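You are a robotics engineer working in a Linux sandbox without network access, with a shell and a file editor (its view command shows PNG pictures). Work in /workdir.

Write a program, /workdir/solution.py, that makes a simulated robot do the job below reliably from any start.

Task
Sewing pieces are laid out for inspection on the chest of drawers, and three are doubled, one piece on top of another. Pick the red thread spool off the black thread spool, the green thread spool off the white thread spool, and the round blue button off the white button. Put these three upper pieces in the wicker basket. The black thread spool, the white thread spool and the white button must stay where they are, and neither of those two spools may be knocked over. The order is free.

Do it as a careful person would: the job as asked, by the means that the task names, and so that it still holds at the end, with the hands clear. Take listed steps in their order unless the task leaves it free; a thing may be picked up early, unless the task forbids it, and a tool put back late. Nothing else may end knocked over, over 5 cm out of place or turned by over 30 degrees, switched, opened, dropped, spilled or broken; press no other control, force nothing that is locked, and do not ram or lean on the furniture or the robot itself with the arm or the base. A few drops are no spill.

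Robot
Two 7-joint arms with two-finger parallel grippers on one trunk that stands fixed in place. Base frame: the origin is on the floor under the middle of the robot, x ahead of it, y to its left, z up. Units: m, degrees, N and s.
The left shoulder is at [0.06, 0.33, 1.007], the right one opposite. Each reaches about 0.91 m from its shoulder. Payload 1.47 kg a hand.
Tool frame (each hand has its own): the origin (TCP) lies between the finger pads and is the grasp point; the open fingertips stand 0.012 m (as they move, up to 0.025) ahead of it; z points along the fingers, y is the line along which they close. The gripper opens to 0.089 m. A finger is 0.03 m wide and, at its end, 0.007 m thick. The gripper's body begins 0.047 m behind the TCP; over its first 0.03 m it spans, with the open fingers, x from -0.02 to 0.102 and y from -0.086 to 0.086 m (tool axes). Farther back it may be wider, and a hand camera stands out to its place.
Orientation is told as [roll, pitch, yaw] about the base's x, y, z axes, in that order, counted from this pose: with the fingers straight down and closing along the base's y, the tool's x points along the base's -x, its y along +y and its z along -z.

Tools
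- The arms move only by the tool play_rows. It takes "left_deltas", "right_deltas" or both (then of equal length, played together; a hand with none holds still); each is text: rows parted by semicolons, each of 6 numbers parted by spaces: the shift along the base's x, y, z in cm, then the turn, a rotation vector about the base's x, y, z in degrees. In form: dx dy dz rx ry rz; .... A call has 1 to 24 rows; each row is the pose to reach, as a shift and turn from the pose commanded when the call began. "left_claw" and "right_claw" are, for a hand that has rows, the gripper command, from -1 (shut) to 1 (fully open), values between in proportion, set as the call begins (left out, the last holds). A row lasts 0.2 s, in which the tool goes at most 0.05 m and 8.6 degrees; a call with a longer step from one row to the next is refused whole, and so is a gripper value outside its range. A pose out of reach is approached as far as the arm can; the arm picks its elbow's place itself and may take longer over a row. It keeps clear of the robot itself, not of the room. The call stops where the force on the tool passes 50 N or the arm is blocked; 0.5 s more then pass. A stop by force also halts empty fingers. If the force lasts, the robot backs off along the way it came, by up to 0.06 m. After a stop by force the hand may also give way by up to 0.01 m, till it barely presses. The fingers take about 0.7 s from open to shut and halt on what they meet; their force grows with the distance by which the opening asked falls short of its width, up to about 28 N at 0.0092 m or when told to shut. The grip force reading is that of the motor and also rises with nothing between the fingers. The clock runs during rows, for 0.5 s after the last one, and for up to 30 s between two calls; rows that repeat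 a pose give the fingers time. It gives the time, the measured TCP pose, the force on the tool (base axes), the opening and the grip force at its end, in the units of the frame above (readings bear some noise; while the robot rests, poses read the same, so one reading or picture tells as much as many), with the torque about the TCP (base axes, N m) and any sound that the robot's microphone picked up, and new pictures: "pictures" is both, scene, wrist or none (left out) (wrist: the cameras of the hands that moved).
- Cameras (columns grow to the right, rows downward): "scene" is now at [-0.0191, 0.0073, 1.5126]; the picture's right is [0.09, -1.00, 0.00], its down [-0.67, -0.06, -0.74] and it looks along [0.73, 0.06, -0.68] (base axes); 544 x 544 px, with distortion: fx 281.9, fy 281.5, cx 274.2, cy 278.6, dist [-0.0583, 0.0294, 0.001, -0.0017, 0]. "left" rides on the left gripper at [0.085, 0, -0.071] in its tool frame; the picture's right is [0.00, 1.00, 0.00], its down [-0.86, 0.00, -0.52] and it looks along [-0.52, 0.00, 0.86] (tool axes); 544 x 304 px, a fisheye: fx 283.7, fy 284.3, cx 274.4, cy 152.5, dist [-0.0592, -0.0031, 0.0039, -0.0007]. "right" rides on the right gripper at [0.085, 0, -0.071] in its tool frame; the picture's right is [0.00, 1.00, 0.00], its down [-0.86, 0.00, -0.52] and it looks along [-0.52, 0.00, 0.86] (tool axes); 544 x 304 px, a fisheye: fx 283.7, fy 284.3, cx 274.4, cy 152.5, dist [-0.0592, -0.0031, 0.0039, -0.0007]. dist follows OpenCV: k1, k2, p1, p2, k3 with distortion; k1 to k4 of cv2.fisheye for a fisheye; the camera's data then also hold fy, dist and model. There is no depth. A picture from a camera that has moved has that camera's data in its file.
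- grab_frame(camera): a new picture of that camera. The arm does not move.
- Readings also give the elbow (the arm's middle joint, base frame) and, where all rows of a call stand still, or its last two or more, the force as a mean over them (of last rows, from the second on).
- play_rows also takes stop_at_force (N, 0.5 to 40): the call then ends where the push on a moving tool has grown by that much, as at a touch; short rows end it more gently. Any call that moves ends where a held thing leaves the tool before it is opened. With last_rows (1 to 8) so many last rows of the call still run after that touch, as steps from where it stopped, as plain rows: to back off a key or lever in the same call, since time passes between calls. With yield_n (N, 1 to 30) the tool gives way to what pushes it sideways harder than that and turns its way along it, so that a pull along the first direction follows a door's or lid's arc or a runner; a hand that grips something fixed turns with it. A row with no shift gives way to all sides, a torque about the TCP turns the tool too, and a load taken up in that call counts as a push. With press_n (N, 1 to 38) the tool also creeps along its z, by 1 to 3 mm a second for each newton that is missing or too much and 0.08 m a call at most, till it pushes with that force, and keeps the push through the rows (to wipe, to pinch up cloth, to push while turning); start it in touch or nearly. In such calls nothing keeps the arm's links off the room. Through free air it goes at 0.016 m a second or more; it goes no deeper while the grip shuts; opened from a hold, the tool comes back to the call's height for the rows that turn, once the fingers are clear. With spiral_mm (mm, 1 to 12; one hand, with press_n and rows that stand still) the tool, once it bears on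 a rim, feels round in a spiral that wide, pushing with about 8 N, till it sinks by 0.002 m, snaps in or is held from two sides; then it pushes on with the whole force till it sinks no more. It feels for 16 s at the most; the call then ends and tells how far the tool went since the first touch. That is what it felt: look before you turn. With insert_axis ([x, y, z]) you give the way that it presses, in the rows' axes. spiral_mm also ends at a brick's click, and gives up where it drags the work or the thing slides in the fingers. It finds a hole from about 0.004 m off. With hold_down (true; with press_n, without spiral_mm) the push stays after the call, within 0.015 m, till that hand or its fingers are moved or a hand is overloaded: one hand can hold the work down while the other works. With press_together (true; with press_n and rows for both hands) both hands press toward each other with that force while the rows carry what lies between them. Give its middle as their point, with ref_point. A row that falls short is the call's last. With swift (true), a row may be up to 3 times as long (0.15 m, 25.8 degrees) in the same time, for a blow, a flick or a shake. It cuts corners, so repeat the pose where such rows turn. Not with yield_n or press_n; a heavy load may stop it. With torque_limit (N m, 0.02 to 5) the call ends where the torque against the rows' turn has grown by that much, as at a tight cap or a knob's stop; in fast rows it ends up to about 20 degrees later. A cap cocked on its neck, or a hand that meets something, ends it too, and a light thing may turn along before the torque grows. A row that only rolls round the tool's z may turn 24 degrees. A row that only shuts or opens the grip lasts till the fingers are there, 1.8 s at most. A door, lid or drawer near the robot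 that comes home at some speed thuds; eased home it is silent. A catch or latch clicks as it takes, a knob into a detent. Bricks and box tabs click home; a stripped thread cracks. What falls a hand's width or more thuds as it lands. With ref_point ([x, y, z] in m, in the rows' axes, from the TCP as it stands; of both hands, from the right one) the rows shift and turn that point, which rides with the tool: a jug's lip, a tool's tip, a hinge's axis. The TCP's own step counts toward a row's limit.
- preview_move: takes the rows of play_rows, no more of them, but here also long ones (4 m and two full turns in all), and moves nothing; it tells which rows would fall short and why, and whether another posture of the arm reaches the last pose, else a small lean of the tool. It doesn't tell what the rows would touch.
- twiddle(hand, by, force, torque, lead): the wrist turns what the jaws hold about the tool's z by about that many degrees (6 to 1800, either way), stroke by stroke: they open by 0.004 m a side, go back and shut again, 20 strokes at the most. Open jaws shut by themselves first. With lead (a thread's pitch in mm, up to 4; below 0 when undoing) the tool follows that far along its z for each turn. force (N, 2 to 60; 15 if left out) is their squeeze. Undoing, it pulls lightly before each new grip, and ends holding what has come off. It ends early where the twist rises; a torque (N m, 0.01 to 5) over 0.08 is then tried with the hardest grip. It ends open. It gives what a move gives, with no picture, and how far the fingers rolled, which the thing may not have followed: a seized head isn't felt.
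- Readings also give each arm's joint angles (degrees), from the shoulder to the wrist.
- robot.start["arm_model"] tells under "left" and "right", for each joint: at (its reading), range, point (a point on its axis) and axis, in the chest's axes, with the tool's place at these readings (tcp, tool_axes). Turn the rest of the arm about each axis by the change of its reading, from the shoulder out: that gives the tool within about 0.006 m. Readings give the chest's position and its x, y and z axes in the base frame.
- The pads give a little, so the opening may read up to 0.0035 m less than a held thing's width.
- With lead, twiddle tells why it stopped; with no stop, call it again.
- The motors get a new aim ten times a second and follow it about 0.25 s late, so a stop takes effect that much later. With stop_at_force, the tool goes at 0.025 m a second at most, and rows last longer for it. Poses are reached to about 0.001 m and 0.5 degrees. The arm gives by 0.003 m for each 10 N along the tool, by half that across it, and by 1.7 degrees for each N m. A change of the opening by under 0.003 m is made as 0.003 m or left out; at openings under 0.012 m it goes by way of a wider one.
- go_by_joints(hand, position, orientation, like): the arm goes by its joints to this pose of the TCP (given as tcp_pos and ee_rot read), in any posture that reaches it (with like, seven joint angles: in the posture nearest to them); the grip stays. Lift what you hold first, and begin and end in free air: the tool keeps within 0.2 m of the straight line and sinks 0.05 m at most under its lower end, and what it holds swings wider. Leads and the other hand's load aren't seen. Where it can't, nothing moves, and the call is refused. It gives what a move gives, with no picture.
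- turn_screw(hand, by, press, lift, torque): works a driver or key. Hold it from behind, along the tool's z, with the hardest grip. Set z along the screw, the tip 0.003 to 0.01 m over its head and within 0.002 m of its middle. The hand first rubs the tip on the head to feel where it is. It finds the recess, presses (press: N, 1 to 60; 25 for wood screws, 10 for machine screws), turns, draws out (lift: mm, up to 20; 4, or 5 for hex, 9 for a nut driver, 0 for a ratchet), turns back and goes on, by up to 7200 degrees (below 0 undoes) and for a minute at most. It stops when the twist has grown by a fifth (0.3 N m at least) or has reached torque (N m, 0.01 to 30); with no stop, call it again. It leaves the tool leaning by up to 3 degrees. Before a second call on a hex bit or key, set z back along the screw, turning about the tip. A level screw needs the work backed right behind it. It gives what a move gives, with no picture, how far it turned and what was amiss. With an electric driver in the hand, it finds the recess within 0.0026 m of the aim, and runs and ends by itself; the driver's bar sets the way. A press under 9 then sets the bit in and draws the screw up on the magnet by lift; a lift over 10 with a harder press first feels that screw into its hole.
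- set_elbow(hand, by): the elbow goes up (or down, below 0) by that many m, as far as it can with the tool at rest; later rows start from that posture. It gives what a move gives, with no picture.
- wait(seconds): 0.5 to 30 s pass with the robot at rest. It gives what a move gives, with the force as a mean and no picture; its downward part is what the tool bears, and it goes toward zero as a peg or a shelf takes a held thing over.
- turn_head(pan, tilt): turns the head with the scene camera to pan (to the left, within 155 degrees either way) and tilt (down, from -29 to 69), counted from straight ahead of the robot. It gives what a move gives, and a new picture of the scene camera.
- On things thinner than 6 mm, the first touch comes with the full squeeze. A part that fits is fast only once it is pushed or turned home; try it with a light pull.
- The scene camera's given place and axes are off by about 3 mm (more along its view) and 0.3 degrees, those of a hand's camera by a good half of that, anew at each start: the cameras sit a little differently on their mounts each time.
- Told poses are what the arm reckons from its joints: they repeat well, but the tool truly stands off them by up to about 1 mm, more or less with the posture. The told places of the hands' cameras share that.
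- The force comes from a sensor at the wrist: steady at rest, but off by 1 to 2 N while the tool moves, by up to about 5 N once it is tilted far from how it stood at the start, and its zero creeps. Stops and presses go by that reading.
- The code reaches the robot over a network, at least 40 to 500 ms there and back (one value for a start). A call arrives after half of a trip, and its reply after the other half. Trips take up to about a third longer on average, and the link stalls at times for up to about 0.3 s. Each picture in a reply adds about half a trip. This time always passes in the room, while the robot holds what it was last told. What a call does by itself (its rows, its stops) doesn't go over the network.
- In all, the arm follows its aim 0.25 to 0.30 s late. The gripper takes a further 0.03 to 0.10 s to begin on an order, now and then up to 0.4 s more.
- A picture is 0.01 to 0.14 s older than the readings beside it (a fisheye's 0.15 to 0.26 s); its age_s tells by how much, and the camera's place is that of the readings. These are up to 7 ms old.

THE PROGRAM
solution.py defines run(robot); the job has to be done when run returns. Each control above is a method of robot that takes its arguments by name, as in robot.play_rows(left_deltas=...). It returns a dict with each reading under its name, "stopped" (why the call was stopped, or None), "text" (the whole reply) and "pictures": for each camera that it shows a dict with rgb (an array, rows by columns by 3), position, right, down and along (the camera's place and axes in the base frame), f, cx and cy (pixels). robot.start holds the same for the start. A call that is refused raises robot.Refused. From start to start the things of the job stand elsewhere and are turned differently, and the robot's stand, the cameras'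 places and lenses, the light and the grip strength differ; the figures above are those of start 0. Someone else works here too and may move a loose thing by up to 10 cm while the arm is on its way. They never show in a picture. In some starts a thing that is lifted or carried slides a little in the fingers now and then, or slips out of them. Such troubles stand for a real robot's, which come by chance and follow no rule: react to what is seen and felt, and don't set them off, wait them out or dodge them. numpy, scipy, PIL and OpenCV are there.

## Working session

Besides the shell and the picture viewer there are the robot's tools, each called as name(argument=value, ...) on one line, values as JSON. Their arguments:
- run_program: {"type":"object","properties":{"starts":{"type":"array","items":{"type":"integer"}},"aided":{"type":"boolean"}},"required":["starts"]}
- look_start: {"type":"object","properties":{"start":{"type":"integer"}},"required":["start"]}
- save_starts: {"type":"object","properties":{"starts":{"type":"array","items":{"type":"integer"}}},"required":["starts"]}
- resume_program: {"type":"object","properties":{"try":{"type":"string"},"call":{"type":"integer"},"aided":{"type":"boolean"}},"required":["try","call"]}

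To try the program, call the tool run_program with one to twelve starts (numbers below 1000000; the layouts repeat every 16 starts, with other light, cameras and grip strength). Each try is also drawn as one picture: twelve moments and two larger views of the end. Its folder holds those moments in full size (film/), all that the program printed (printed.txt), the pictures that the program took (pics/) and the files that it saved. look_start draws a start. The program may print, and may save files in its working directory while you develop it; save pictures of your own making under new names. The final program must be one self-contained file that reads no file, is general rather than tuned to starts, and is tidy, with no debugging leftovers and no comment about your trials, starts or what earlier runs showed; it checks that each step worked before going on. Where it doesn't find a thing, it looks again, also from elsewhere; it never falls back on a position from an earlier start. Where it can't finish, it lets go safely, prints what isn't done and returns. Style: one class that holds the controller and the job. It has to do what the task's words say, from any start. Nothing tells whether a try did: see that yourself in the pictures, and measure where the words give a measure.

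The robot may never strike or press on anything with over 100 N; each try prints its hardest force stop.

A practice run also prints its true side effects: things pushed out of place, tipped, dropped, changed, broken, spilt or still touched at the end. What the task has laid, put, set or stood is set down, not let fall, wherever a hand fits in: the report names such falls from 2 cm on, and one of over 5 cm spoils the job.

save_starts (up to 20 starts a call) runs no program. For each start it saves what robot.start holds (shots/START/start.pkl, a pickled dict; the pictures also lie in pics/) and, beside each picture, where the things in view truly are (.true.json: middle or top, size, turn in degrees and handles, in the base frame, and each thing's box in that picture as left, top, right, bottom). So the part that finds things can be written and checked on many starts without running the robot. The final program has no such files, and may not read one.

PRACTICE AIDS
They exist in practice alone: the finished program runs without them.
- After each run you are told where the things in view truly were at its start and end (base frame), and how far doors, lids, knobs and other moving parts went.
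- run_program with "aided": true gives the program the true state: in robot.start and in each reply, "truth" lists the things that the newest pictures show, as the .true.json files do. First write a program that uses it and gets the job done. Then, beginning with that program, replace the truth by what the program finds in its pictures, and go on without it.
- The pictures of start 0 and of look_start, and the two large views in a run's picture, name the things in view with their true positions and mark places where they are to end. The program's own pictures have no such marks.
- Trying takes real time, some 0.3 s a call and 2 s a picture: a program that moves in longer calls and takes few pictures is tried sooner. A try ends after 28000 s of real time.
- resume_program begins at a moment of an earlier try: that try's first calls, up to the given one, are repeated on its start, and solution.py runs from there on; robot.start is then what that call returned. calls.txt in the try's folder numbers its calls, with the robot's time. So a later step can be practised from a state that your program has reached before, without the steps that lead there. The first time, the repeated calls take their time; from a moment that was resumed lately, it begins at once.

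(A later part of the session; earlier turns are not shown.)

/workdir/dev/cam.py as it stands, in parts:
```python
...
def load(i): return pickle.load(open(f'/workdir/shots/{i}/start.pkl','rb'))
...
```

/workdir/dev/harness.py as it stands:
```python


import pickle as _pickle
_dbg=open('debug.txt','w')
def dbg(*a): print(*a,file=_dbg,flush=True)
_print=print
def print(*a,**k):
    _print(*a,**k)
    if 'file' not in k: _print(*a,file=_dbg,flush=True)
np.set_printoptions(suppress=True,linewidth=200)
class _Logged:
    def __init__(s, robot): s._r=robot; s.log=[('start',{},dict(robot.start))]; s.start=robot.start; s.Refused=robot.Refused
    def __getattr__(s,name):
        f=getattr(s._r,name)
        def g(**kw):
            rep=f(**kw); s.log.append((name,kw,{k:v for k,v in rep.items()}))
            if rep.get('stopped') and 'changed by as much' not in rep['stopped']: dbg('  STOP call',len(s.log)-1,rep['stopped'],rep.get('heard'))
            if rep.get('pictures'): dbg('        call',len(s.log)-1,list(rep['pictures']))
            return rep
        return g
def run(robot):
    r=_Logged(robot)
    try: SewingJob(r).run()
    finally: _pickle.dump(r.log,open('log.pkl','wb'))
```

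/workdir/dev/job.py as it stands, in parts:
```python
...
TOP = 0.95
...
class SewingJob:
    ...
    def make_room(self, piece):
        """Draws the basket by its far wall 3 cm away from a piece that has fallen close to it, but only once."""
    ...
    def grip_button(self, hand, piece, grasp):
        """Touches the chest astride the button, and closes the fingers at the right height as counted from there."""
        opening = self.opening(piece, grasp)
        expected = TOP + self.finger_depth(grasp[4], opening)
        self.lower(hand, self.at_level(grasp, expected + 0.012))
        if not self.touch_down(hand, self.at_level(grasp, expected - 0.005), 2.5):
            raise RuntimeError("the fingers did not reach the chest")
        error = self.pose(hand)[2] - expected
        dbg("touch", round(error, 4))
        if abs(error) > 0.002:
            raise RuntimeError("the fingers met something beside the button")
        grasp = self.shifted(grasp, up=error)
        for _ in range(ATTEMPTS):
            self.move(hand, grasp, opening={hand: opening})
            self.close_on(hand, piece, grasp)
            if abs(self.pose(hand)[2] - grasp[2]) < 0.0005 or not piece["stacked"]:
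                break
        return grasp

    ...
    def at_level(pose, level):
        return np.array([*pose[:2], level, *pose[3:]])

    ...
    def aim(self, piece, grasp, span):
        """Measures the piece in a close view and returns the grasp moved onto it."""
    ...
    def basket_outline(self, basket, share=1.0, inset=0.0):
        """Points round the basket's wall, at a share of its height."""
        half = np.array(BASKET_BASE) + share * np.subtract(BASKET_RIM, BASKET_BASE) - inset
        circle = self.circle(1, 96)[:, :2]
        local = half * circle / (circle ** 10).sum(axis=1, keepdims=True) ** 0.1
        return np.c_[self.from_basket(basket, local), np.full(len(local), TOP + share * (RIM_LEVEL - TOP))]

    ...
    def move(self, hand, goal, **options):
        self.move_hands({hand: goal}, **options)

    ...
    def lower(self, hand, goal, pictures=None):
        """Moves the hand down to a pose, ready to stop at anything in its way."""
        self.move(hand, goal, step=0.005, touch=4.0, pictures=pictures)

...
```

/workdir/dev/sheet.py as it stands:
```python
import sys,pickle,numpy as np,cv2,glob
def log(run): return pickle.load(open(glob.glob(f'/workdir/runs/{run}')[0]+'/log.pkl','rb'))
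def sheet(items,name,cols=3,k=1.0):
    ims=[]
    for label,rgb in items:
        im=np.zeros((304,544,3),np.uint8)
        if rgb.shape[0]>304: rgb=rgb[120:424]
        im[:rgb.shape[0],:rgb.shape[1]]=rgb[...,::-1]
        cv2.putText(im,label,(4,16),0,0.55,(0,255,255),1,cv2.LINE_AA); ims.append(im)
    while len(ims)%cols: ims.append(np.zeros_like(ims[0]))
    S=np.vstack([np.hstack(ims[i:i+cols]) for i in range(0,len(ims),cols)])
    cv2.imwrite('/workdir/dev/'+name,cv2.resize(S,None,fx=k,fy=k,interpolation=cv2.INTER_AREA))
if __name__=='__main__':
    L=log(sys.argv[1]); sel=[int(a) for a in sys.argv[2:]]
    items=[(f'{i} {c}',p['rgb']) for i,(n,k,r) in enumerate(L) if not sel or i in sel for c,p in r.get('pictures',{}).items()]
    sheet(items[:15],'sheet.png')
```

run_program(starts=[32,34,39,40], aided=true)

```text
start 32: the program ran to its end; ended at 138 s after 52 calls; force stops 0; side effects: none; picture: runs/025_start32/film.png
truly, at the start (base frame, m): button middle [0.537, -0.15, 0.955], turned 180.0 degrees; peg basket middle [0.641, 0.134, 0.99], turned -94.0 degrees; thread spool middle [0.657, -0.13, 1.014], turned 180.0 degrees; thread spool middle [0.657, -0.23, 1.014], turned 180.0 degrees; thread spool middle [0.657, -0.13, 0.971], turned 180.0 degrees; thread spool middle [0.657, -0.23, 0.971], turned 180.0 degrees; clothes peg middle [0.626, 0.09, 0.963], turned 89.0 degrees; sprung jaw of the clothes peg middle [0.631, 0.169, 0.963], turned to -0.0 degrees (shut 0.0, open 16.0); sprung jaw of the clothes peg middle [0.633, 0.096, 0.963], turned to -0.0 degrees (shut 0.0, open 16.0); clothes peg middle [0.638, 0.174, 0.963], turned -94.0 degrees; clothes peg middle [0.644, 0.091, 0.963], turned 85.0 degrees; sprung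 jaw of the clothes peg middle [0.651, 0.096, 0.963], turned to -0.0 degrees (shut 0.0, open 16.0); clothes peg middle [0.649, 0.174, 0.963], turned 87.0 degrees; sprung jaw of the clothes peg middle [0.656, 0.179, 0.963], turned to -0.0 degrees (shut 0.0, open 16.0); clothes peg middle [0.661, 0.088, 0.963], turned 89.0 degrees; sprung jaw of the clothes peg middle [0.668, 0.094, 0.963], turned to -0.0 degrees (shut 0.0, open 16.0)
truly, at the end (base frame, m): button middle [0.671, 0.175, 0.97], turned -113.0 degrees; peg basket middle [0.641, 0.134, 0.99], turned -94.0 degrees; thread spool middle [0.634, 0.108, 0.989], turned -148.0 degrees; thread spool middle [0.606, 0.178, 0.989], turned -138.0 degrees; thread spool middle [0.657, -0.131, 0.971], turned -180.0 degrees; thread spool middle [0.657, -0.23, 0.971], turned 180.0 degrees; button middle [0.537, -0.15, 0.952], turned 180.0 degrees; lint roller middle [0.577, -0.429, 0.976], turned -80.0 degrees; roll of the lint roller middle [0.586, -0.482, 0.976], turned to -0.0 degrees (shut 0.0, open 360.0); broken half button middle [0.559, -0.243, 0.952], turned -150.0 degrees; sprung jaw of the clothes peg middle [0.588, 0.19, 0.963], turned to -0.0 degrees (shut 0.0, open 16.0); clothes peg middle [0.598, 0.182, 0.963], turned 89.0 degrees; sprung jaw of the clothes peg middle [0.605, 0.187, 0.963], turned to -0.0 degrees (shut 0.0, open 16.0); button middle [0.657, -0.322, 0.952], turned -80.0 degrees; button middle [0.662, -0.352, 0.952], turned -130.0 degrees; sprung jaw of the clothes peg middle [0.614, 0.171, 0.963], turned to -0.0 degrees (shut 0.0, open 16.0)
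truly, parts that move: sprung jaw of the clothes peg turns from 0 (shut) to 16 (open) degrees: -0 at the start, -0 to -0 on the way, -0 at the end; sprung jaw of the clothes peg turns from 0 (shut) to 16 (open) degrees: -0 at the start, -0 to -0 on the way, -0 at the end; sprung jaw of the clothes peg turns from 0 (shut) to 16 (open) degrees: -0 at the start, -0 to -0 on the way, -0 at the end; sprung jaw of the clothes peg turns from 0 (shut) to 16 (open) degrees: -0 at the start, -0 to -0 on the way, -0 at the end; sprung jaw of the clothes peg turns from 0 (shut) to 16 (open) degrees: -0 at the start, -0 to -0 on the way, -0 at the end; roll of the lint roller turns from 0 (shut) to 360 (open) degrees: -0 at the start, -0 to -0 on the way, -0 at the end; sprung jaw of the clothes peg turns from 0 (shut) to 16 (open) degrees: -0 at the start, -0 to -0 on the way, -0 at the end; sprung jaw of the clothes peg turns from 0 (shut) to 16 (open) degrees: -0 at the start, -0 to -0 on the way, -0 at the end
Setback: forced drop
Done: all three upper pieces are in the basket.

start 34: the program ran to its end; ended at 145 s after 51 calls; force stops 0; side effects: none; picture: runs/025_start34/film.png
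truly, at the start (base frame, m): button middle [0.57, -0.013, 0.955], turned 180.0 degrees; peg basket middle [0.657, 0.157, 0.99], turned 169.0 degrees; thread spool middle [0.69, 0.007, 1.014], turned 180.0 degrees; thread spool middle [0.69, -0.093, 1.014], turned 180.0 degrees; thread spool middle [0.69, 0.007, 0.971], turned 180.0 degrees; thread spool middle [0.69, -0.093, 0.971], turned -180.0 degrees; broken half button middle [0.592, -0.106, 0.952], turned -150.0 degrees; lint roller middle [0.577, -0.379, 0.976], turned -80.0 degrees; sprung jaw of the clothes peg middle [0.614, 0.135, 0.963], turned to -0.0 degrees (shut 0.0, open 16.0); sprung jaw of the clothes peg middle [0.615, 0.118, 0.963], turned to -0.0 degrees (shut 0.0, open 16.0); clothes peg middle [0.609, 0.143, 0.963], turned -8.0 degrees; clothes peg middle [0.61, 0.126, 0.963], turned -11.0 degrees; sprung jaw of the clothes peg middle [0.619, 0.152, 0.963], turned to -0.0 degrees (shut 0.0, open 16.0); clothes peg middle [0.617, 0.205, 0.963], turned 170.0 degrees; clothes peg middle [0.614, 0.16, 0.963], turned -12.0 degrees
truly, at the end (base frame, m): button middle [0.633, 0.165, 0.97], turned 85.0 degrees; peg basket middle [0.657, 0.157, 0.99], turned 169.0 degrees; thread spool middle [0.692, 0.15, 0.989], turned -92.0 degrees; thread spool middle [0.602, 0.172, 0.989], turned -168.0 degrees; thread spool middle [0.69, 0.007, 0.971], turned 180.0 degrees; thread spool middle [0.69, -0.093, 0.971], turned -180.0 degrees; button middle [0.57, -0.013, 0.952], turned 180.0 degrees; lint roller middle [0.577, -0.379, 0.976], turned -80.0 degrees; roll of the lint roller middle [0.586, -0.432, 0.976], turned to -0.0 degrees (shut 0.0, open 360.0); clothes peg middle [0.624, 0.221, 0.963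], turned 168.0 degrees; sprung jaw of the clothes peg middle [0.612, 0.212, 0.963], turned to -0.0 degrees (shut 0.0, open 16.0); clothes peg middle [0.617, 0.205, 0.963], turned 170.0 degrees; clothes peg middle [0.618, 0.194, 0.963], turned -12.0 degrees; sprung jaw of the clothes peg middle [0.623, 0.186, 0.963], turned to -0.0 degrees (shut 0.0, open 16.0); clothes peg middle [0.616, 0.177, 0.963], turned -8.0 degrees; sprung jaw of the clothes peg middle [0.619, 0.152, 0.963], turned to -0.0 degrees (shut 0.0, open 16.0)
truly, parts that move: sprung jaw of the clothes peg turns from 0 (shut) to 16 (open) degrees: -0 at the start, -0 to -0 on the way, -0 at the end; sprung jaw of the clothes peg turns from 0 (shut) to 16 (open) degrees: -0 at the start, -0 to -0 on the way, -0 at the end; sprung jaw of the clothes peg turns from 0 (shut) to 16 (open) degrees: -0 at the start, -0 to -0 on the way, -0 at the end; roll of the lint roller turns from 0 (shut) to 360 (open) degrees: -0 at the start, -0 to -0 on the way, -0 at the end; sprung jaw of the clothes peg turns from 0 (shut) to 16 (open) degrees: -0 at the start, -0 to -0 on the way, -0 at the end; sprung jaw of the clothes peg turns from 0 (shut) to 16 (open) degrees: -0 at the start, -0 to -0 on the way, -0 at the end; sprung jaw of the clothes peg turns from 0 (shut) to 16 (open) degrees: -0 at the start, -0 to -0 on the way, -0 at the end; sprung jaw of the clothes peg turns from 0 (shut) to 16 (open) degrees: -0 at the start, -0 to -0 on the way, -0 at the end
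Setback: forced drop
Done: all three upper pieces are in the basket.

start 39: the program ran to its end; ended at 163 s after 52 calls; force stops 0; side effects: none; picture: runs/025_start39/film.png
truly, at the start (base frame, m): button middle [0.57, 0.03, 0.955], turned 180.0 degrees; peg basket middle [0.65, 0.22, 0.99], turned 180.0 degrees; thread spool middle [0.69, 0.05, 1.014], turned 180.0 degrees; thread spool middle [0.69, -0.05, 1.014], turned 180.0 degrees; thread spool middle [0.69, 0.05, 0.971], turned 180.0 degrees; thread spool middle [0.69, -0.05, 0.971], turned 180.0 degrees; broken half button middle [0.592, -0.063, 0.952], turned -150.0 degrees; lint roller middle [0.577, -0.379, 0.976], turned -80.0 degrees; button middle [0.69, -0.142, 0.952], turned -80.0 degrees; button middle [0.695, -0.172, 0.952], turned -130.0 degrees; sprung jaw of the clothes peg middle [0.616, 0.173, 0.963], turned to -0.0 degrees (shut 0.0, open 16.0); clothes peg middle [0.61, 0.18, 0.963], turned 0.0 degrees
truly, at the end (base frame, m): button middle [0.713, 0.191, 0.97], turned -15.0 degrees; peg basket middle [0.65, 0.22, 0.99], turned 180.0 degrees; thread spool middle [0.687, 0.225, 0.989], turned -179.0 degrees; thread spool middle [0.594, 0.22, 0.989], turned -159.0 degrees; thread spool middle [0.69, 0.05, 0.971], turned 180.0 degrees; thread spool middle [0.69, -0.05, 0.971], turned 180.0 degrees; button middle [0.57, 0.03, 0.952], turned 180.0 degrees; lint roller middle [0.577, -0.379, 0.976], turned -80.0 degrees; roll of the lint roller middle [0.586, -0.432, 0.976], turned to -0.0 degrees (shut 0.0, open 360.0); sprung jaw of the clothes peg middle [0.601, 0.283, 0.963], turned to -0.0 degrees (shut 0.0, open 16.0); sprung jaw of the clothes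 peg middle [0.596, 0.266, 0.963], turned to -0.0 degrees (shut 0.0, open 16.0); clothes peg middle [0.606, 0.276, 0.963], turned 179.0 degrees; clothes peg middle [0.602, 0.259, 0.963], turned -179.0 degrees; clothes peg middle [0.605, 0.249, 0.963], turned -1.0 degrees; sprung jaw of the clothes peg middle [0.611, 0.242, 0.963], turned to -0.0 degrees (shut 0.0, open 16.0); clothes peg middle [0.606, 0.232, 0.963], turned 2.0 degrees
truly, parts that move: sprung jaw of the clothes peg turns from 0 (shut) to 16 (open) degrees: -0 at the start, -0 to -0 on the way, -0 at the end; roll of the lint roller turns from 0 (shut) to 360 (open) degrees: -0 at the start, -0 to -0 on the way, -0 at the end; sprung jaw of the clothes peg turns from 0 (shut) to 16 (open) degrees: -0 at the start, -0 to -0 on the way, -0 at the end; sprung jaw of the clothes peg turns from 0 (shut) to 16 (open) degrees: -0 at the start, -0 to -0 on the way, -0 at the end; sprung jaw of the clothes peg turns from 0 (shut) to 16 (open) degrees: -0 at the start, -0 to -0 on the way, -0 at the end; sprung jaw of the clothes peg turns from 0 (shut) to 16 (open) degrees: -0 at the start, -0 to -0 on the way, -0 at the end; sprung jaw of the clothes peg turns from 0 (shut) to 16 (open) degrees: -0 at the start, -0 to -0 on the way, -0 at the end; sprung jaw of the clothes peg turns from 0 (shut) to 16 (open) degrees: -0 at the start, -0 to -0 on the way, -0 at the end
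Setback: forced drop
Done: all three upper pieces are in the basket.

start 40: the program ran to its end; ended at 167 s after 59 calls; force stops 0; side effects: none; picture: runs/025_start40/film.png
truly, at the start (base frame, m): button middle [0.57, -0.023, 0.955], turned 180.0 degrees; peg basket middle [0.589, 0.168, 0.99], turned 178.0 degrees; thread spool middle [0.69, -0.003, 1.014], turned 180.0 degrees; thread spool middle [0.69, -0.103, 1.014], turned 180.0 degrees; thread spool middle [0.69, -0.003, 0.971], turned 180.0 degrees; thread spool middle [0.69, -0.103, 0.971], turned 180.0 degrees; clothes peg middle [0.541, 0.106, 0.963], turned 179.0 degrees; clothes peg middle [0.542, 0.209, 0.963], turned 179.0 degrees; sprung jaw of the clothes peg middle [0.55, 0.14, 0.963], turned to -0.0 degrees (shut 0.0, open 16.0); clothes peg middle [0.544, 0.146, 0.963], turned 1.0 degrees; sprung jaw of the clothes peg middle [0.536, 0.215, 0.963], turned to -0.0 degrees (shut 0.0, open 16.0); sprung jaw of the clothes peg middle [0.553, 0.122, 0.963], turned to -0.0 degrees (shut 0.0, open 16.0); clothes peg middle [0.548, 0.129, 0.963], turned -2.0 degrees; sprung jaw of the clothes peg middle [0.552, 0.157, 0.963], turned to -0.0 degrees (shut 0.0, open 16.0); clothes peg middle [0.547, 0.164, 0.963], turned -3.0 degrees; sprung jaw of the clothes peg middle [0.551, 0.174, 0.963], turned to -0.0 degrees (shut 0.0, open 16.0)
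truly, at the end (base frame, m): button middle [0.561, 0.144, 0.97], turned -155.0 degrees; peg basket middle [0.589, 0.168, 0.99], turned 178.0 degrees; thread spool middle [0.632, 0.175, 0.989], turned -156.0 degrees; thread spool middle [0.528, 0.173, 0.989], turned -148.0 degrees; thread spool middle [0.69, -0.003, 0.971], turned 180.0 degrees; thread spool middle [0.69, -0.103, 0.971], turned 180.0 degrees; button middle [0.57, -0.023, 0.952], turned 180.0 degrees; lint roller middle [0.577, -0.379, 0.976], turned -80.0 degrees; roll of the lint roller middle [0.586, -0.432, 0.976], turned to -0.0 degrees (shut 0.0, open 360.0); sprung jaw of the clothes peg middle [0.541, 0.233, 0.963], turned to -0.0 degrees (shut 0.0, open 16.0); clothes peg middle [0.547, 0.226, 0.963], turned 177.0 degrees; sprung jaw of the clothes peg middle [0.536, 0.215, 0.963], turned to -0.0 degrees (shut 0.0, open 16.0); clothes peg middle [0.542, 0.209, 0.963], turned 179.0 degrees; clothes peg middle [0.545, 0.198, 0.963], turned -3.0 degrees; sprung jaw of the clothes peg middle [0.551, 0.191, 0.963], turned to -0.0 degrees (shut 0.0, open 16.0); clothes peg middle [0.545, 0.181, 0.963], turned 1.0 degrees
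truly, parts that move: sprung jaw of the clothes peg turns from 0 (shut) to 16 (open) degrees: -0 at the start, -0 to -0 on the way, -0 at the end; sprung jaw of the clothes peg turns from 0 (shut) to 16 (open) degrees: -0 at the start, -0 to -0 on the way, -0 at the end; sprung jaw of the clothes peg turns from 0 (shut) to 16 (open) degrees: -0 at the start, -0 to -0 on the way, -0 at the end; sprung jaw of the clothes peg turns from 0 (shut) to 16 (open) degrees: -0 at the start, -0 to -0 on the way, -0 at the end; sprung jaw of the clothes peg turns from 0 (shut) to 16 (open) degrees: -0 at the start, -0 to -0 on the way, -0 at the end; sprung jaw of the clothes peg turns from 0 (shut) to 16 (open) degrees: -0 at the start, -0 to -0 on the way, -0 at the end; sprung jaw of the clothes peg turns from 0 (shut) to 16 (open) degrees: -0 at the start, -0 to -0 on the way, -0 at the end; roll of the lint roller turns from 0 (shut) to 360 (open) degrees: -0 at the start, -0 to -0 on the way, -0 at the end
Setback: forced drop
Setback: the fingers did not close on the blue button
Done: all three upper pieces are in the basket.
```

```bash
cd /workdir/dev && cat > brief.sh <<'E'
#!/bin/bash
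for d in ../runs/$1_start*; do echo "=== $d"; grep -v "    basket\|aim score\|        call\|lying area" $d/debug.txt | sed 's/array(//g; s/  */ /g' | grep -v "^ aim\|^ left\|^ right" | cut -c1-${2:-150}; done
E
chmod +x brief.sh; ./brief.sh 025 | grep -v "^survey\|^gripped 0.027\|^drop\|^set down"; python3 creep.py 025
```

```text
=== ../runs/025_start32
pick blue left [ 0.534 -0.149 0.979 -45.299 4. ] True None
touch -0.0007
gripped 0.0217 [-0.4, 0.1, 0.1] [ 0.0002 0.0003 0.0002 -0.0139 -0.2 ]
FORCED DROP of carry 0 at [0.5838, -0.0045, 1.0881]
 STOP call 11 forced drop None
Setback: forced drop
pick red left [ 0.654 -0.131 1.031 -37.775 35. ] True None
pick green left [ 0.654 -0.232 1.031 -43.373 40. ] True None
 via [ 0.602 -0.111 1.088 -32.81 33.825]
pick blue left [ 0.584 -0.02 0.975 -93.793 2. ] False None
touch -0.0
gripped 0.022 [0.0, 0.1, 1.4] [-0.0002 -0.0002 0.0006 0.109 0.3001]
Done: all three upper pieces are in the basket.
=== ../runs/025_start34
pick blue left [ 0.569 -0.01 0.979 -33.735 2. ] True None
touch -0.0003
gripped 0.022 [-0.1, 0.3, -0.4] [ 0.0001 -0.0011 0. 0.2352 0. ]
FORCED DROP of carry 0 at [0.5843, 0.0103, 1.0881]
 STOP call 11 forced drop None
Setback: forced drop
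pick red left [ 0.69 0.009 1.031 -86.983 30. ] True None
pick green left [ 0.69 -0.091 1.031 -33.757 35. ] True None
pick blue left [ 0.589 0.009 0.977 28.277 12. ] False None
touch -0.0003
gripped 0.0217 [-0.3, 0.1, 0.9] [-0.0007 0.0009 0.0003 0.1803 0.2001]
Done: all three upper pieces are in the basket.
=== ../runs/025_start39
pick blue left [ 0.571 0.031 0.979 -30.293 2. ] True None
touch 0.0005
gripped 0.0216 [-0.3, -0.2, -0.1] [0.0006 0. 0. 0.0962 0.1 ]
FORCED DROP of carry 0 at [0.595, 0.0804, 1.0876]
 STOP call 11 forced drop None
Setback: forced drop
pick red left [ 0.692 0.052 1.031 -13.73 35. ] True None
pick green left [ 0.692 -0.047 1.031 -30.841 35. ] True None
pick blue left [ 0.606 0.086 0.975 -74.101 2. ] False None
touch 0.0005
gripped 0.0221 [0.2, 0.1, 0.3] [0.0001 0.0003 0.0002 0.0012 0. ]
 via [ 0.596 0.144 1.088 -58.061 11. ]
Done: all three upper pieces are in the basket.
=== ../runs/025_start40
pick blue left [ 0.57 -0.017 0.979 -34.2 2. ] True None
touch -0.0
gripped 0.022 [0.1, -0.3, 0.3] [ 0.0003 -0.0002 0.0001 0.0052 -0.5 ]
FORCED DROP of carry 0 at [0.5713, 0.0083, 1.0875]
 STOP call 11 forced drop None
Setback: forced drop
pick red left [ 0.691 0.003 1.031 -37.412 35. ] True None
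pick green left [ 0.692 -0.097 1.031 -34.083 35. ] True None
pick blue left [ 0.573 0.019 0.975 -81.327 2. ] False None
touch 0.0002
gripped 0.0099 [0.5, 0.4, 1.2] [ 0.0002 -0.0004 0.0002 0.0267 -0.1 ]
Setback: the fingers did not close on the blue button
pick blue left [ 0.65 0.044 0.975 -75.924 2. ] False None
touch 0.0002
gripped 0.0216 [0.7, -0.2, 1.7] [ 0.0003 0. 0.0004 -0.2723 0. ]
Done: all three upper pieces are in the basket.
025_start32 B z=[23.3 23.1 22.6] w=[21.7 21.7 21.7] F23 LOST | S d=[-0.5 -0.2  0.8] | S d=[-0.7 -1.  -0.1] | B z=[24.  24.3 24.1 24.8 24.2 24. ] w=[22.  22.  22.  21.7 21.7 21.7] F22 
025_start34 B z=[23.4 23.2 23. ] w=[22. 22. 22.] F28 LOST | S d=[ 0.4 -0.1  0.1] | S d=[-0.6  0.6  0.8] | B z=[23.3 23.6 23.5 23.6 23.6 23.9] w=[21.7 21.7 21.7 21.7 21.7 21.7] F28 
025_start39 B z=[24.3 24.1 24.1] w=[21.6 21.6 21.6] F28 LOST | S d=[ 0.1 -0.9  1.1] | S d=[-0.1 -0.   1.3] | B z=[24.1 24.4 24.1 24.6 24.9 24.8 24.7] w=[22.1 22.1 22.1 22.1 22.1 21.6 21.6] F28 
025_start40 B z=[23.8 24.1 23.5] w=[22. 22. 22.] F24 LOST | S d=[-0.8 -0.4  0.2] | S d=[-0.2 -0.3  1. ] | B z=[24.  23.7 24.2 24.3 23.5 24. ] w=[21.6 21.6 21.6 21.6 21.6 21.6] F23 
```

```bash
cd /workdir/dev && python3 - <<'E'
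from sheet import log
for run in('025_start40','018_start39'):
    L=log(run); prev=None
    for i,(n,k,r) in enumerate(L):
        T=r.get('truth',[]); T=T['things'] if isinstance(T,dict) else T
        b=[t['centre'] for t in T if t['name']=='button' and t['centre'][1]>0.005 and t['centre'][2]<0.96 and t['centre'][:2]!=[0.57,0.03]]
        if b and b!=prev: print(run,i,r['time'],r['left_tcp_pos'],r['left_gripper_width'],b); prev=b
E
```

```text
025_start40 11 34.5 [0.5729, 0.0357, 1.0872] 0.0092 [[0.572, 0.013, 0.952]]
025_start40 38 116.2 [0.5737, 0.0149, 0.9871] 0.0341 [[0.651, 0.036, 0.952]]
025_start40 49 146.1 [0.6532, 0.0378, 0.976] 0.0216 [[0.653, 0.037, 0.952]]
018_start39 8 25.1 [0.5696, 0.0335, 0.9793] 0.0216 [[0.571, 0.032, 0.955]]
018_start39 11 35.2 [0.6113, 0.1055, 1.0882] 0.0105 [[0.606, 0.077, 0.952]]
018_start39 14 47.5 [0.6085, 0.0774, 0.9871] 0.0344 [[0.514, 0.084, 0.952]]
018_start39 25 78.4 [0.5185, 0.0883, 0.9778] 0.0221 [[0.514, 0.087, 0.952]]
```

```bash
cd /workdir/dev && python3 - <<'E'
s=open('job.py').read()
a='''        self.lower(hand, self.at_level(grasp, expected + 0.012))
'''
b='''        self.lower(hand, self.at_level(grasp, expected + 0.014), pictures="wrist")
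        grasp = self.aim(piece, grasp, 0.008)
        self.move(hand, self.at_level(grasp, expected + 0.011), step=0.005)
'''
assert a in s; s=s.replace(a,b)
a='''"""Touches the chest astride the button, and closes the fingers at the right height as counted from there."""'''
b='''"""Measures the button once more, touches the chest astride it, and grips it at a height counted from there."""'''
assert a in s; s=s.replace(a,b)
open('job.py','w').write(s)
E
cat > inject.py <<'E'


class _Faulty(SewingJob):
    """Test only: injects faults."""
    def __init__(s, robot):
        super().__init__(robot); s.fired=set()
        s.mode=int(robot.start['pictures']['scene']['rgb'].sum())
    def once(s,key):
        if key in s.fired or key[0] not in FAULTS: return False
        s.fired.add(key); dbg('INJECT',key); return True
    def find_basket(s,views,otherwise=None):
        if s.once(('blind',)): return None
        return super().find_basket(views,otherwise)
    def put_in_basket(s):
        c=s.load['colour']
        if c!='green' and s.once(('putback',c)): raise RuntimeError('injected')
        if s.once(('shift',c)):
            s.basket=s.basket+{'blue':[0.05,0.06,10],'red':[-0.07,0.05,0],'green':[0,0.03,-15]}[c]
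        super().put_in_basket()
    def pick(s,colour):
        if colour=='green' and s.once(('draw',)):
            s.make_room(dict(middle=np.array([s.basket[0],s.basket_outline(s.basket)[:,1].min(),TOP]))); raise RuntimeError('injected')
        if s.once(('moved',colour)): s.places[colour]=s.places[colour]+[-0.03,-0.04,0]
        super().pick(colour)
def run(robot):
    r=_Logged(robot)
    try: _Faulty(r).run()
    finally: _pickle.dump(r.log,open('log.pkl','wb'))
E
(cat job.py harness.py inject.py; echo "FAULTS={'blind','putback','shift','draw','moved'}") > ../solution.py && python3 -m py_compile ../solution.py && echo ok
```

```text
ok
```

run_program(starts=[0,2,7], aided=true)

```text
start 0: the program ran to its end; ended at 271 s after 89 calls; force stops 0; side effects: none; picture: runs/026_start0/film.png
truly, at the start (base frame, m): button middle [0.537, -0.15, 0.955], turned 180.0 degrees; peg basket middle [0.641, 0.134, 0.99], turned -94.0 degrees; thread spool middle [0.657, -0.13, 1.014], turned 180.0 degrees; thread spool middle [0.657, -0.23, 1.014], turned 180.0 degrees; thread spool middle [0.657, -0.13, 0.971], turned 180.0 degrees; thread spool middle [0.657, -0.23, 0.971], turned 180.0 degrees; clothes peg middle [0.626, 0.09, 0.963], turned 89.0 degrees; sprung jaw of the clothes peg middle [0.631, 0.169, 0.963], turned to -0.0 degrees (shut 0.0, open 16.0); sprung jaw of the clothes peg middle [0.633, 0.096, 0.963], turned to -0.0 degrees (shut 0.0, open 16.0); broken half button middle [0.559, -0.243, 0.952], turned -150.0 degrees; clothes peg middle [0.638, 0.174, 0.963], turned -94.0 degrees; clothes peg middle [0.644, 0.091, 0.963], turned 85.0 degrees; sprung jaw of the clothes peg middle [0.651, 0.096, 0.963], turned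 to -0.0 degrees (shut 0.0, open 16.0); clothes peg middle [0.649, 0.174, 0.963], turned 87.0 degrees; sprung jaw of the clothes peg middle [0.656, 0.179, 0.963], turned to -0.0 degrees (shut 0.0, open 16.0); clothes peg middle [0.661, 0.088, 0.963], turned 89.0 degrees
truly, at the end (base frame, m): button middle [0.674, 0.207, 0.97], turned -143.0 degrees; peg basket middle [0.644, 0.162, 0.99], turned -93.0 degrees; thread spool middle [0.636, 0.14, 0.989], turned -159.0 degrees; thread spool middle [0.665, 0.137, 0.989], turned -139.0 degrees; thread spool middle [0.657, -0.13, 0.971], turned 180.0 degrees; thread spool middle [0.657, -0.23, 0.971], turned -180.0 degrees; button middle [0.538, -0.15, 0.952], turned 180.0 degrees; lint roller middle [0.577, -0.429, 0.976], turned -80.0 degrees; roll of the lint roller middle [0.586, -0.482, 0.976], turned to -0.0 degrees (shut 0.0, open 360.0); broken half button middle [0.559, -0.243, 0.952], turned -150.0 degrees; clothes peg middle [0.6, 0.209, 0.963], turned 89.0 degrees; sprung jaw of the clothes peg middle [0.607, 0.215, 0.963], turned to -0.0 degrees (shut 0.0, open 16.0); sprung jaw of the clothes peg middle [0.616, 0.198, 0.963], turned to -0.0 degrees (shut 0.0, open 16.0); clothes peg middle [0.623, 0.204, 0.963], turned -91.0 degrees; button middle [0.657, -0.322, 0.952], turned -80.0 degrees; button middle [0.662, -0.352, 0.952], turned -130.0 degrees
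truly, parts that move: sprung jaw of the clothes peg turns from 0 (shut) to 16 (open) degrees: -0 at the start, -0 to -0 on the way, -0 at the end; sprung jaw of the clothes peg turns from 0 (shut) to 16 (open) degrees: -0 at the start, -0 to -0 on the way, -0 at the end; sprung jaw of the clothes peg turns from 0 (shut) to 16 (open) degrees: -0 at the start, -0 to -0 on the way, -0 at the end; sprung jaw of the clothes peg turns from 0 (shut) to 16 (open) degrees: -0 at the start, -0 to -0 on the way, -0 at the end; roll of the lint roller turns from 0 (shut) to 360 (open) degrees: -0 at the start, -0 to -0 on the way, -0 at the end; sprung jaw of the clothes peg turns from 0 (shut) to 16 (open) degrees: -0 at the start, -0 to -0 on the way, -0 at the end; sprung jaw of the clothes peg turns from 0 (shut) to 16 (open) degrees: -0 at the start, -0 to -0 on the way, -0 at the end; sprung jaw of the clothes peg turns from 0 (shut) to 16 (open) degrees: -0 at the start, -0 to -0 on the way, -0 at the end
Setback: the blue button is not where it was seen
Setback: the red thread spool is not where it was seen
Setback: injected
Setback: injected
Setback: injected
Setback: the green thread spool is not where it was seen
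Setback: the blue button is not where it was seen
Done: all three upper pieces are in the basket.

start 2: the program ran to its end; ended at 304 s after 104 calls; force stops 0; side effects: none; picture: runs/026_start2/film.png
truly, at the start (base frame, m): button middle [0.57, -0.013, 0.955], turned 180.0 degrees; peg basket middle [0.657, 0.157, 0.99], turned 169.0 degrees; thread spool middle [0.69, 0.007, 1.014], turned 180.0 degrees; thread spool middle [0.69, -0.093, 1.014], turned 180.0 degrees; thread spool middle [0.69, 0.007, 0.971], turned 180.0 degrees; thread spool middle [0.69, -0.093, 0.971], turned 180.0 degrees; broken half button middle [0.592, -0.106, 0.952], turned -150.0 degrees; sprung jaw of the clothes peg middle [0.615, 0.118, 0.963], turned to -0.0 degrees (shut 0.0, open 16.0); sprung jaw of the clothes peg middle [0.614, 0.135, 0.963], turned to -0.0 degrees (shut 0.0, open 16.0); clothes peg middle [0.61, 0.125, 0.963], turned -11.0 degrees; clothes peg middle [0.61, 0.143, 0.963], turned -8.0 degrees
truly, at the end (base frame, m): button middle [0.606, 0.081, 0.961], turned 144.0 degrees; peg basket middle [0.665, 0.183, 0.99], turned 172.0 degrees; thread spool middle [0.696, 0.179, 0.989], turned -167.0 degrees; thread spool middle [0.604, 0.196, 0.989], turned -168.0 degrees; thread spool middle [0.69, 0.007, 0.971], turned 180.0 degrees; thread spool middle [0.69, -0.093, 0.971], turned 180.0 degrees; button middle [0.572, -0.011, 0.952], turned -180.0 degrees; lint roller middle [0.577, -0.379, 0.976], turned -80.0 degrees; roll of the lint roller middle [0.586, -0.432, 0.976], turned to -0.0 degrees (shut 0.0, open 360.0); sprung jaw of the clothes peg middle [0.624, 0.253, 0.963], turned to -0.0 degrees (shut 0.0,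 open 16.0); sprung jaw of the clothes peg middle [0.617, 0.236, 0.963], turned to -0.0 degrees (shut 0.0, open 16.0); clothes peg middle [0.629, 0.245, 0.963], turned 171.0 degrees; clothes peg middle [0.622, 0.229, 0.963], turned 173.0 degrees; clothes peg middle [0.624, 0.218, 0.963], turned -9.0 degrees; sprung jaw of the clothes peg middle [0.629, 0.21, 0.963], turned to -0.0 degrees (shut 0.0, open 16.0); clothes peg middle [0.622, 0.201, 0.963], turned -6.0 degrees
truly, parts that move: sprung jaw of the clothes peg turns from 0 (shut) to 16 (open) degrees: -0 at the start, -0 to -0 on the way, -0 at the end; sprung jaw of the clothes peg turns from 0 (shut) to 16 (open) degrees: -0 at the start, -0 to -0 on the way, -0 at the end; roll of the lint roller turns from 0 (shut) to 360 (open) degrees: -0 at the start, -0 to -0 on the way, -0 at the end; sprung jaw of the clothes peg turns from 0 (shut) to 16 (open) degrees: -0 at the start, -0 to -0 on the way, -0 at the end; sprung jaw of the clothes peg turns from 0 (shut) to 16 (open) degrees: -0 at the start, -0 to -0 on the way, -0 at the end; sprung jaw of the clothes peg turns from 0 (shut) to 16 (open) degrees: -0 at the start, -0 to -0 on the way, -0 at the end; sprung jaw of the clothes peg turns from 0 (shut) to 16 (open) degrees: -0 at the start, -0 to -0 on the way, -0 at the end; sprung jaw of the clothes peg turns from 0 (shut) to 16 (open) degrees: -0 at the start, -0 to -0 on the way, -0 at the end
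Setback: the blue button is not where it was seen
Setback: the red thread spool is not where it was seen
Setback: injected
Setback: the blue button is not where it was seen
Setback: injected
Setback: the green thread spool is not where it was seen
Setback: the blue button is not where it was seen
Setback: injected
Setback: no way into the basket is found for the blue button
Setback: stopped in row 5 (left hand): the held thing left the tool; the commanded pose is now the measured one
Not done: the blue button is not seen in the basket.

start 7: the program ran to its end; ended at 298 s after 92 calls; force stops 0; side effects: none; picture: runs/026_start7/film.png
truly, at the start (base frame, m): button middle [0.57, 0.03, 0.955], turned 180.0 degrees; peg basket middle [0.65, 0.22, 0.99], turned 180.0 degrees; thread spool middle [0.69, 0.05, 1.014], turned 180.0 degrees; thread spool middle [0.69, -0.05, 1.014], turned 180.0 degrees; thread spool middle [0.69, 0.05, 0.971], turned 180.0 degrees; thread spool middle [0.69, -0.05, 0.971], turned 180.0 degrees; broken half button middle [0.592, -0.063, 0.952], turned -150.0 degrees; lint roller middle [0.577, -0.379, 0.976], turned -80.0 degrees; button middle [0.69, -0.142, 0.952], turned -80.0 degrees; button middle [0.695, -0.172, 0.952], turned -130.0 degrees; sprung jaw of the clothes peg middle [0.616, 0.173, 0.963], turned to -0.0 degrees (shut 0.0, open 16.0); clothes peg middle [0.61, 0.18, 0.963], turned 0.0 degrees
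truly, at the end (base frame, m): button middle [0.624, 0.251, 0.97], turned -163.0 degrees; peg basket middle [0.652, 0.249, 0.99], turned -179.0 degrees; thread spool middle [0.681, 0.251, 0.989], turned -160.0 degrees; thread spool middle [0.582, 0.252, 0.989], turned -160.0 degrees; thread spool middle [0.69, 0.05, 0.971], turned 180.0 degrees; thread spool middle [0.689, -0.051, 0.971], turned -180.0 degrees; button middle [0.57, 0.03, 0.952], turned -180.0 degrees; lint roller middle [0.577, -0.379, 0.976], turned -80.0 degrees; roll of the lint roller middle [0.586, -0.432, 0.976], turned to -0.0 degrees (shut 0.0, open 360.0); sprung jaw of the clothes peg middle [0.597, 0.294, 0.963], turned to -0.0 degrees (shut 0.0, open 16.0); sprung jaw of the clothes peg middle [0.601, 0.311, 0.963], turned to -0.0 degrees (shut 0.0, open 16.0); clothes peg middle [0.607, 0.304, 0.963], turned 180.0 degrees; clothes peg middle [0.603, 0.287, 0.963], turned -178.0 degrees; clothes peg middle [0.607, 0.277, 0.963], turned 0.0 degrees; sprung jaw of the clothes peg middle [0.613, 0.27, 0.963], turned to -0.0 degrees (shut 0.0, open 16.0); clothes peg middle [0.608, 0.259, 0.963], turned 4.0 degrees
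truly, parts that move: sprung jaw of the clothes peg turns from 0 (shut) to 16 (open) degrees: -0 at the start, -0 to -0 on the way, -0 at the end; roll of the lint roller turns from 0 (shut) to 360 (open) degrees: -0 at the start, -0 to -0 on the way, -0 at the end; sprung jaw of the clothes peg turns from 0 (shut) to 16 (open) degrees: -0 at the start, -0 to -0 on the way, -0 at the end; sprung jaw of the clothes peg turns from 0 (shut) to 16 (open) degrees: -0 at the start, -0 to -0 on the way, -0 at the end; sprung jaw of the clothes peg turns from 0 (shut) to 16 (open) degrees: -0 at the start, -0 to -0 on the way, -0 at the end; sprung jaw of the clothes peg turns from 0 (shut) to 16 (open) degrees: -0 at the start, -0 to -0 on the way, -0 at the end; sprung jaw of the clothes peg turns from 0 (shut) to 16 (open) degrees: -0 at the start, -0 to -0 on the way, -0 at the end; sprung jaw of the clothes peg turns from 0 (shut) to 16 (open) degrees: -0 at the start, -0 to -0 on the way, -0 at the end
Setback: the blue button is not where it was seen
Setback: the red thread spool is not where it was seen
Setback: injected
Setback: the blue button is not where it was seen
Setback: injected
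Setback: the green thread spool is not where it was seen
Setback: the blue button is not where it was seen
Setback: injected
Done: all three upper pieces are in the basket.
```

```bash
cd /workdir/dev && grep -v "aim score\|lying area" ../runs/026_start2/debug.txt | sed 's/array(//g; s/  */ /g' | grep -v "^ left\|^ right" | cut -c1-150 | awk '/INJECT .*shift.*blue/{p=1} p' | head -60; for s in 0 2 7; do grep -A8 "pick blue" ../runs/026_start$s/debug.txt | grep "aim\|pick\|call" | tr -s ' ' | tr '\n' ';' | sed 's/pick/\npick/g' | cut -c1-230; echo; done
```

```text
INJECT ('shift', 'blue')
 via [ 0.572 0.107 1.088 -36.514 13.55 ]
 call 87 ['right', 'left']
 basket [ 0.6657 0.1851 -8.7611] 0.0198 0.163
basket moved [ -0.051 -0.059 -10.562]
Setback: no way into the basket is found for the blue button
 via [ 0.649 0.165 1.088 -37.826 19.55 ]
 call 89 ['right', 'left']
 call 94 ['scene', 'right', 'left']
 basket [ 0.666 0.1837 -8.5235] 0.062 0.128
survey 277.2 [ 0.666 0.184 -8.524] {'green': [0.6059, 0.1945, 0.986 ]), 'red': [0.6924, 0.1773, 0.986 ]), 'blue': [ 0.5714, -0.0092, 0.9562])} {'green
pick blue left [ 0.571 -0.009 0.979 -33.561 2. ] True None
 call 95 ['right', 'left']
 basket [ 0.6617 0.1924 -8.4676] 0.0107 0.117
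 aim 281.7 [ 0.5744 -0.0082 0.9552]
 call 96 ['left']
 aim 287.2 [ 0.5759 -0.0112 0.9552]
touch -0.0008
gripped 0.0216 [-0.1, 0.5, -0.7] [-0.0001 0.0002 -0.0001 0.2612 0.1 ]
 call 102 ['left']
 STOP call 103 stopped in row 5 (left hand): the held thing left the tool; the commanded pose is now the measured one thud
 call 103 ['right', 'left']
Setback: stopped in row 5 (left hand): the held thing left the tool; the commanded pose is now the measured one
 call 104 ['scene', 'right', 'left']
 basket [ 0.6669 0.1839 -8.4955] 0.0619 0.129
survey 303.6 [ 0.667 0.184 -8.495] {'green': [0.6059, 0.1945, 0.986 ]), 'red': [0.6922, 0.1775, 0.986 ]), 'blue': [0.6033, 0.0801, 0.9627])} {'green',
Not done: the blue button is not seen in the basket.

pick blue left [ 0.505 -0.187 0.979 -49.275 6. ] True None; call 6 ['right', 'left']; aim score 0.0; call 7 ['scene', 'right', 'left'];
pick blue left [ 0.536 -0.148 0.979 -65.139 4. ] True None; call 16 ['right', 'left']; aim score 0.76; aim 55.5 [ 0.5372 -0.1503 0.9552]; call 17 ['left']; aim score 0.58; aim 61.3 [ 0.5397 -0.1523 0.9552];
pick blue left [ 0.539 -0.147 0.979 -54.907 4. ] True None; call 44 ['right', 'left']; aim score 0.78; aim 135.6 [ 0.5393 -0.1515 0.9552]; call 45 ['left']; aim score 0.0; call 47 ['scene', 'right', 'left'];
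pick blue left [ 0.539 -0.148 0.979 -34.887 4. ] True None; call 75 ['right', 'left']; aim score 0.69; aim 231.1 [ 0.5399 -0.1508 0.9552]; call 76 ['left']; aim score 0.79; aim 236.8 [ 0.5414 -0.1528 0.9552];


pick blue left [ 0.538 -0.051 0.979 -38.572 2. ] True None; call 6 ['right', 'left']; aim score 0.0; call 7 ['scene', 'right', 'left'];
pick blue left [ 0.569 -0.012 0.979 -53.925 2. ] True None; call 16 ['right', 'left']; aim score 0.81; aim 53.0 [ 0.5728 -0.0124 0.9552]; call 17 ['left']; aim score 0.0; call 19 ['scene', 'right', 'left'];
pick blue left [ 0.57 -0.011 0.979 -73.879 2. ] True None; call 34 ['right', 'left']; aim score 0.83; aim 108.1 [ 0.5723 -0.0132 0.9552]; call 35 ['left']; aim score 0.0; call 37 ['scene', 'right', 'left'];
pick blue left [ 0.569 -0.012 0.979 -13.872 2. ] True None; call 64 ['right', 'left']; aim score 0.57; aim 197.8 [ 0.571 -0.0107 0.9552]; call 65 ['left']; aim score 0.76; aim 203.3 [ 0.5735 -0.0127 0.9552];
pick blue left [ 0.569 -0.01 0.979 -33.745 2. ] True None; call 78 ['right', 'left']; aim score 0.76; aim 235.0 [ 0.5725 -0.0101 0.9552]; call 79 ['left']; aim score 0.76; aim 240.6 [ 0.573 -0.0111 0.9552];
pick blue left [ 0.571 -0.009 0.979 -33.561 2. ] True None; call 95 ['right', 'left']; aim score 0.77; aim 281.7 [ 0.5744 -0.0082 0.9552]; call 96 ['left']; aim score 0.75; aim 287.2 [ 0.5759 -0.0112 0.9552];


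pick blue left [ 0.539 -0.009 0.979 -35.263 2. ] True None; call 6 ['right', 'left']; aim score 0.0; call 7 ['scene', 'right', 'left'];
pick blue left [ 0.569 0.03 0.979 -50.508 2. ] True None; call 16 ['right', 'left']; aim score 0.79; aim 56.2 [0.57 0.0286 0.9552]; call 17 ['left']; aim score 0.0; call 19 ['scene', 'right', 'left'];
pick blue left [ 0.569 0.03 0.979 -70.533 2. ] True None; call 34 ['right', 'left']; aim score 0.82; aim 117.1 [0.5697 0.0295 0.9552]; call 35 ['left']; aim score 0.0; call 37 ['scene', 'right', 'left'];
pick blue left [ 0.57 0.03 0.979 -10.405 2. ] True None; call 64 ['right', 'left']; aim score 0.55; aim 213.9 [0.57 0.0287 0.9552]; call 65 ['left']; aim score 0.66; aim 219.8 [0.5725 0.0287 0.9552];
pick blue left [ 0.569 0.03 0.979 -30.469 2. ] True None; call 78 ['right', 'left']; aim score 0.68; aim 255.5 [0.5701 0.0285 0.9552]; call 79 ['left']; aim score 0.75; aim 261.4 [0.5726 0.0265 0.9552];
```

```bash
cd /workdir/dev && python3 - <<'E'
from sheet import log,sheet
import cv2
a=log('026_start2'); b=log('026_start7')
P=lambda L,i,c:L[i][2]['pictures'][c]['rgb']
z=lambda im,x,y,k=4:cv2.resize(im[y-152//k:y+152//k,x-272//k:x+272//k],(544,304),interpolation=cv2.INTER_CUBIC)
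sheet([('2/17',P(a,17,'left')),('2/79',P(a,79,'left')),('7/17',P(b,17,'left')),('2/103 left',P(a,103,'left')),('2/104 scene',z(P(a,104,'scene'),240,300)),('2/104 right',P(a,104,'right'))],'sheet.png')
for i in(103,104):
    T=a[i][2]['truth']; T=T['things'] if isinstance(T,dict) else T
    print([{k:t[k] for k in('centre','size')} for t in T if t['name']=='button'])
E
```

```text
[{'centre': [0.606, 0.081, 0.961], 'size': [0.022, 0.021, 0.004]}, {'centre': [0.572, -0.011, 0.952], 'size': [0.022, 0.021, 0.004]}]
[{'centre': [0.606, 0.081, 0.961], 'size': [0.022, 0.021, 0.004]}, {'centre': [0.572, -0.011, 0.952], 'size': [0.022, 0.021, 0.004]}]
```

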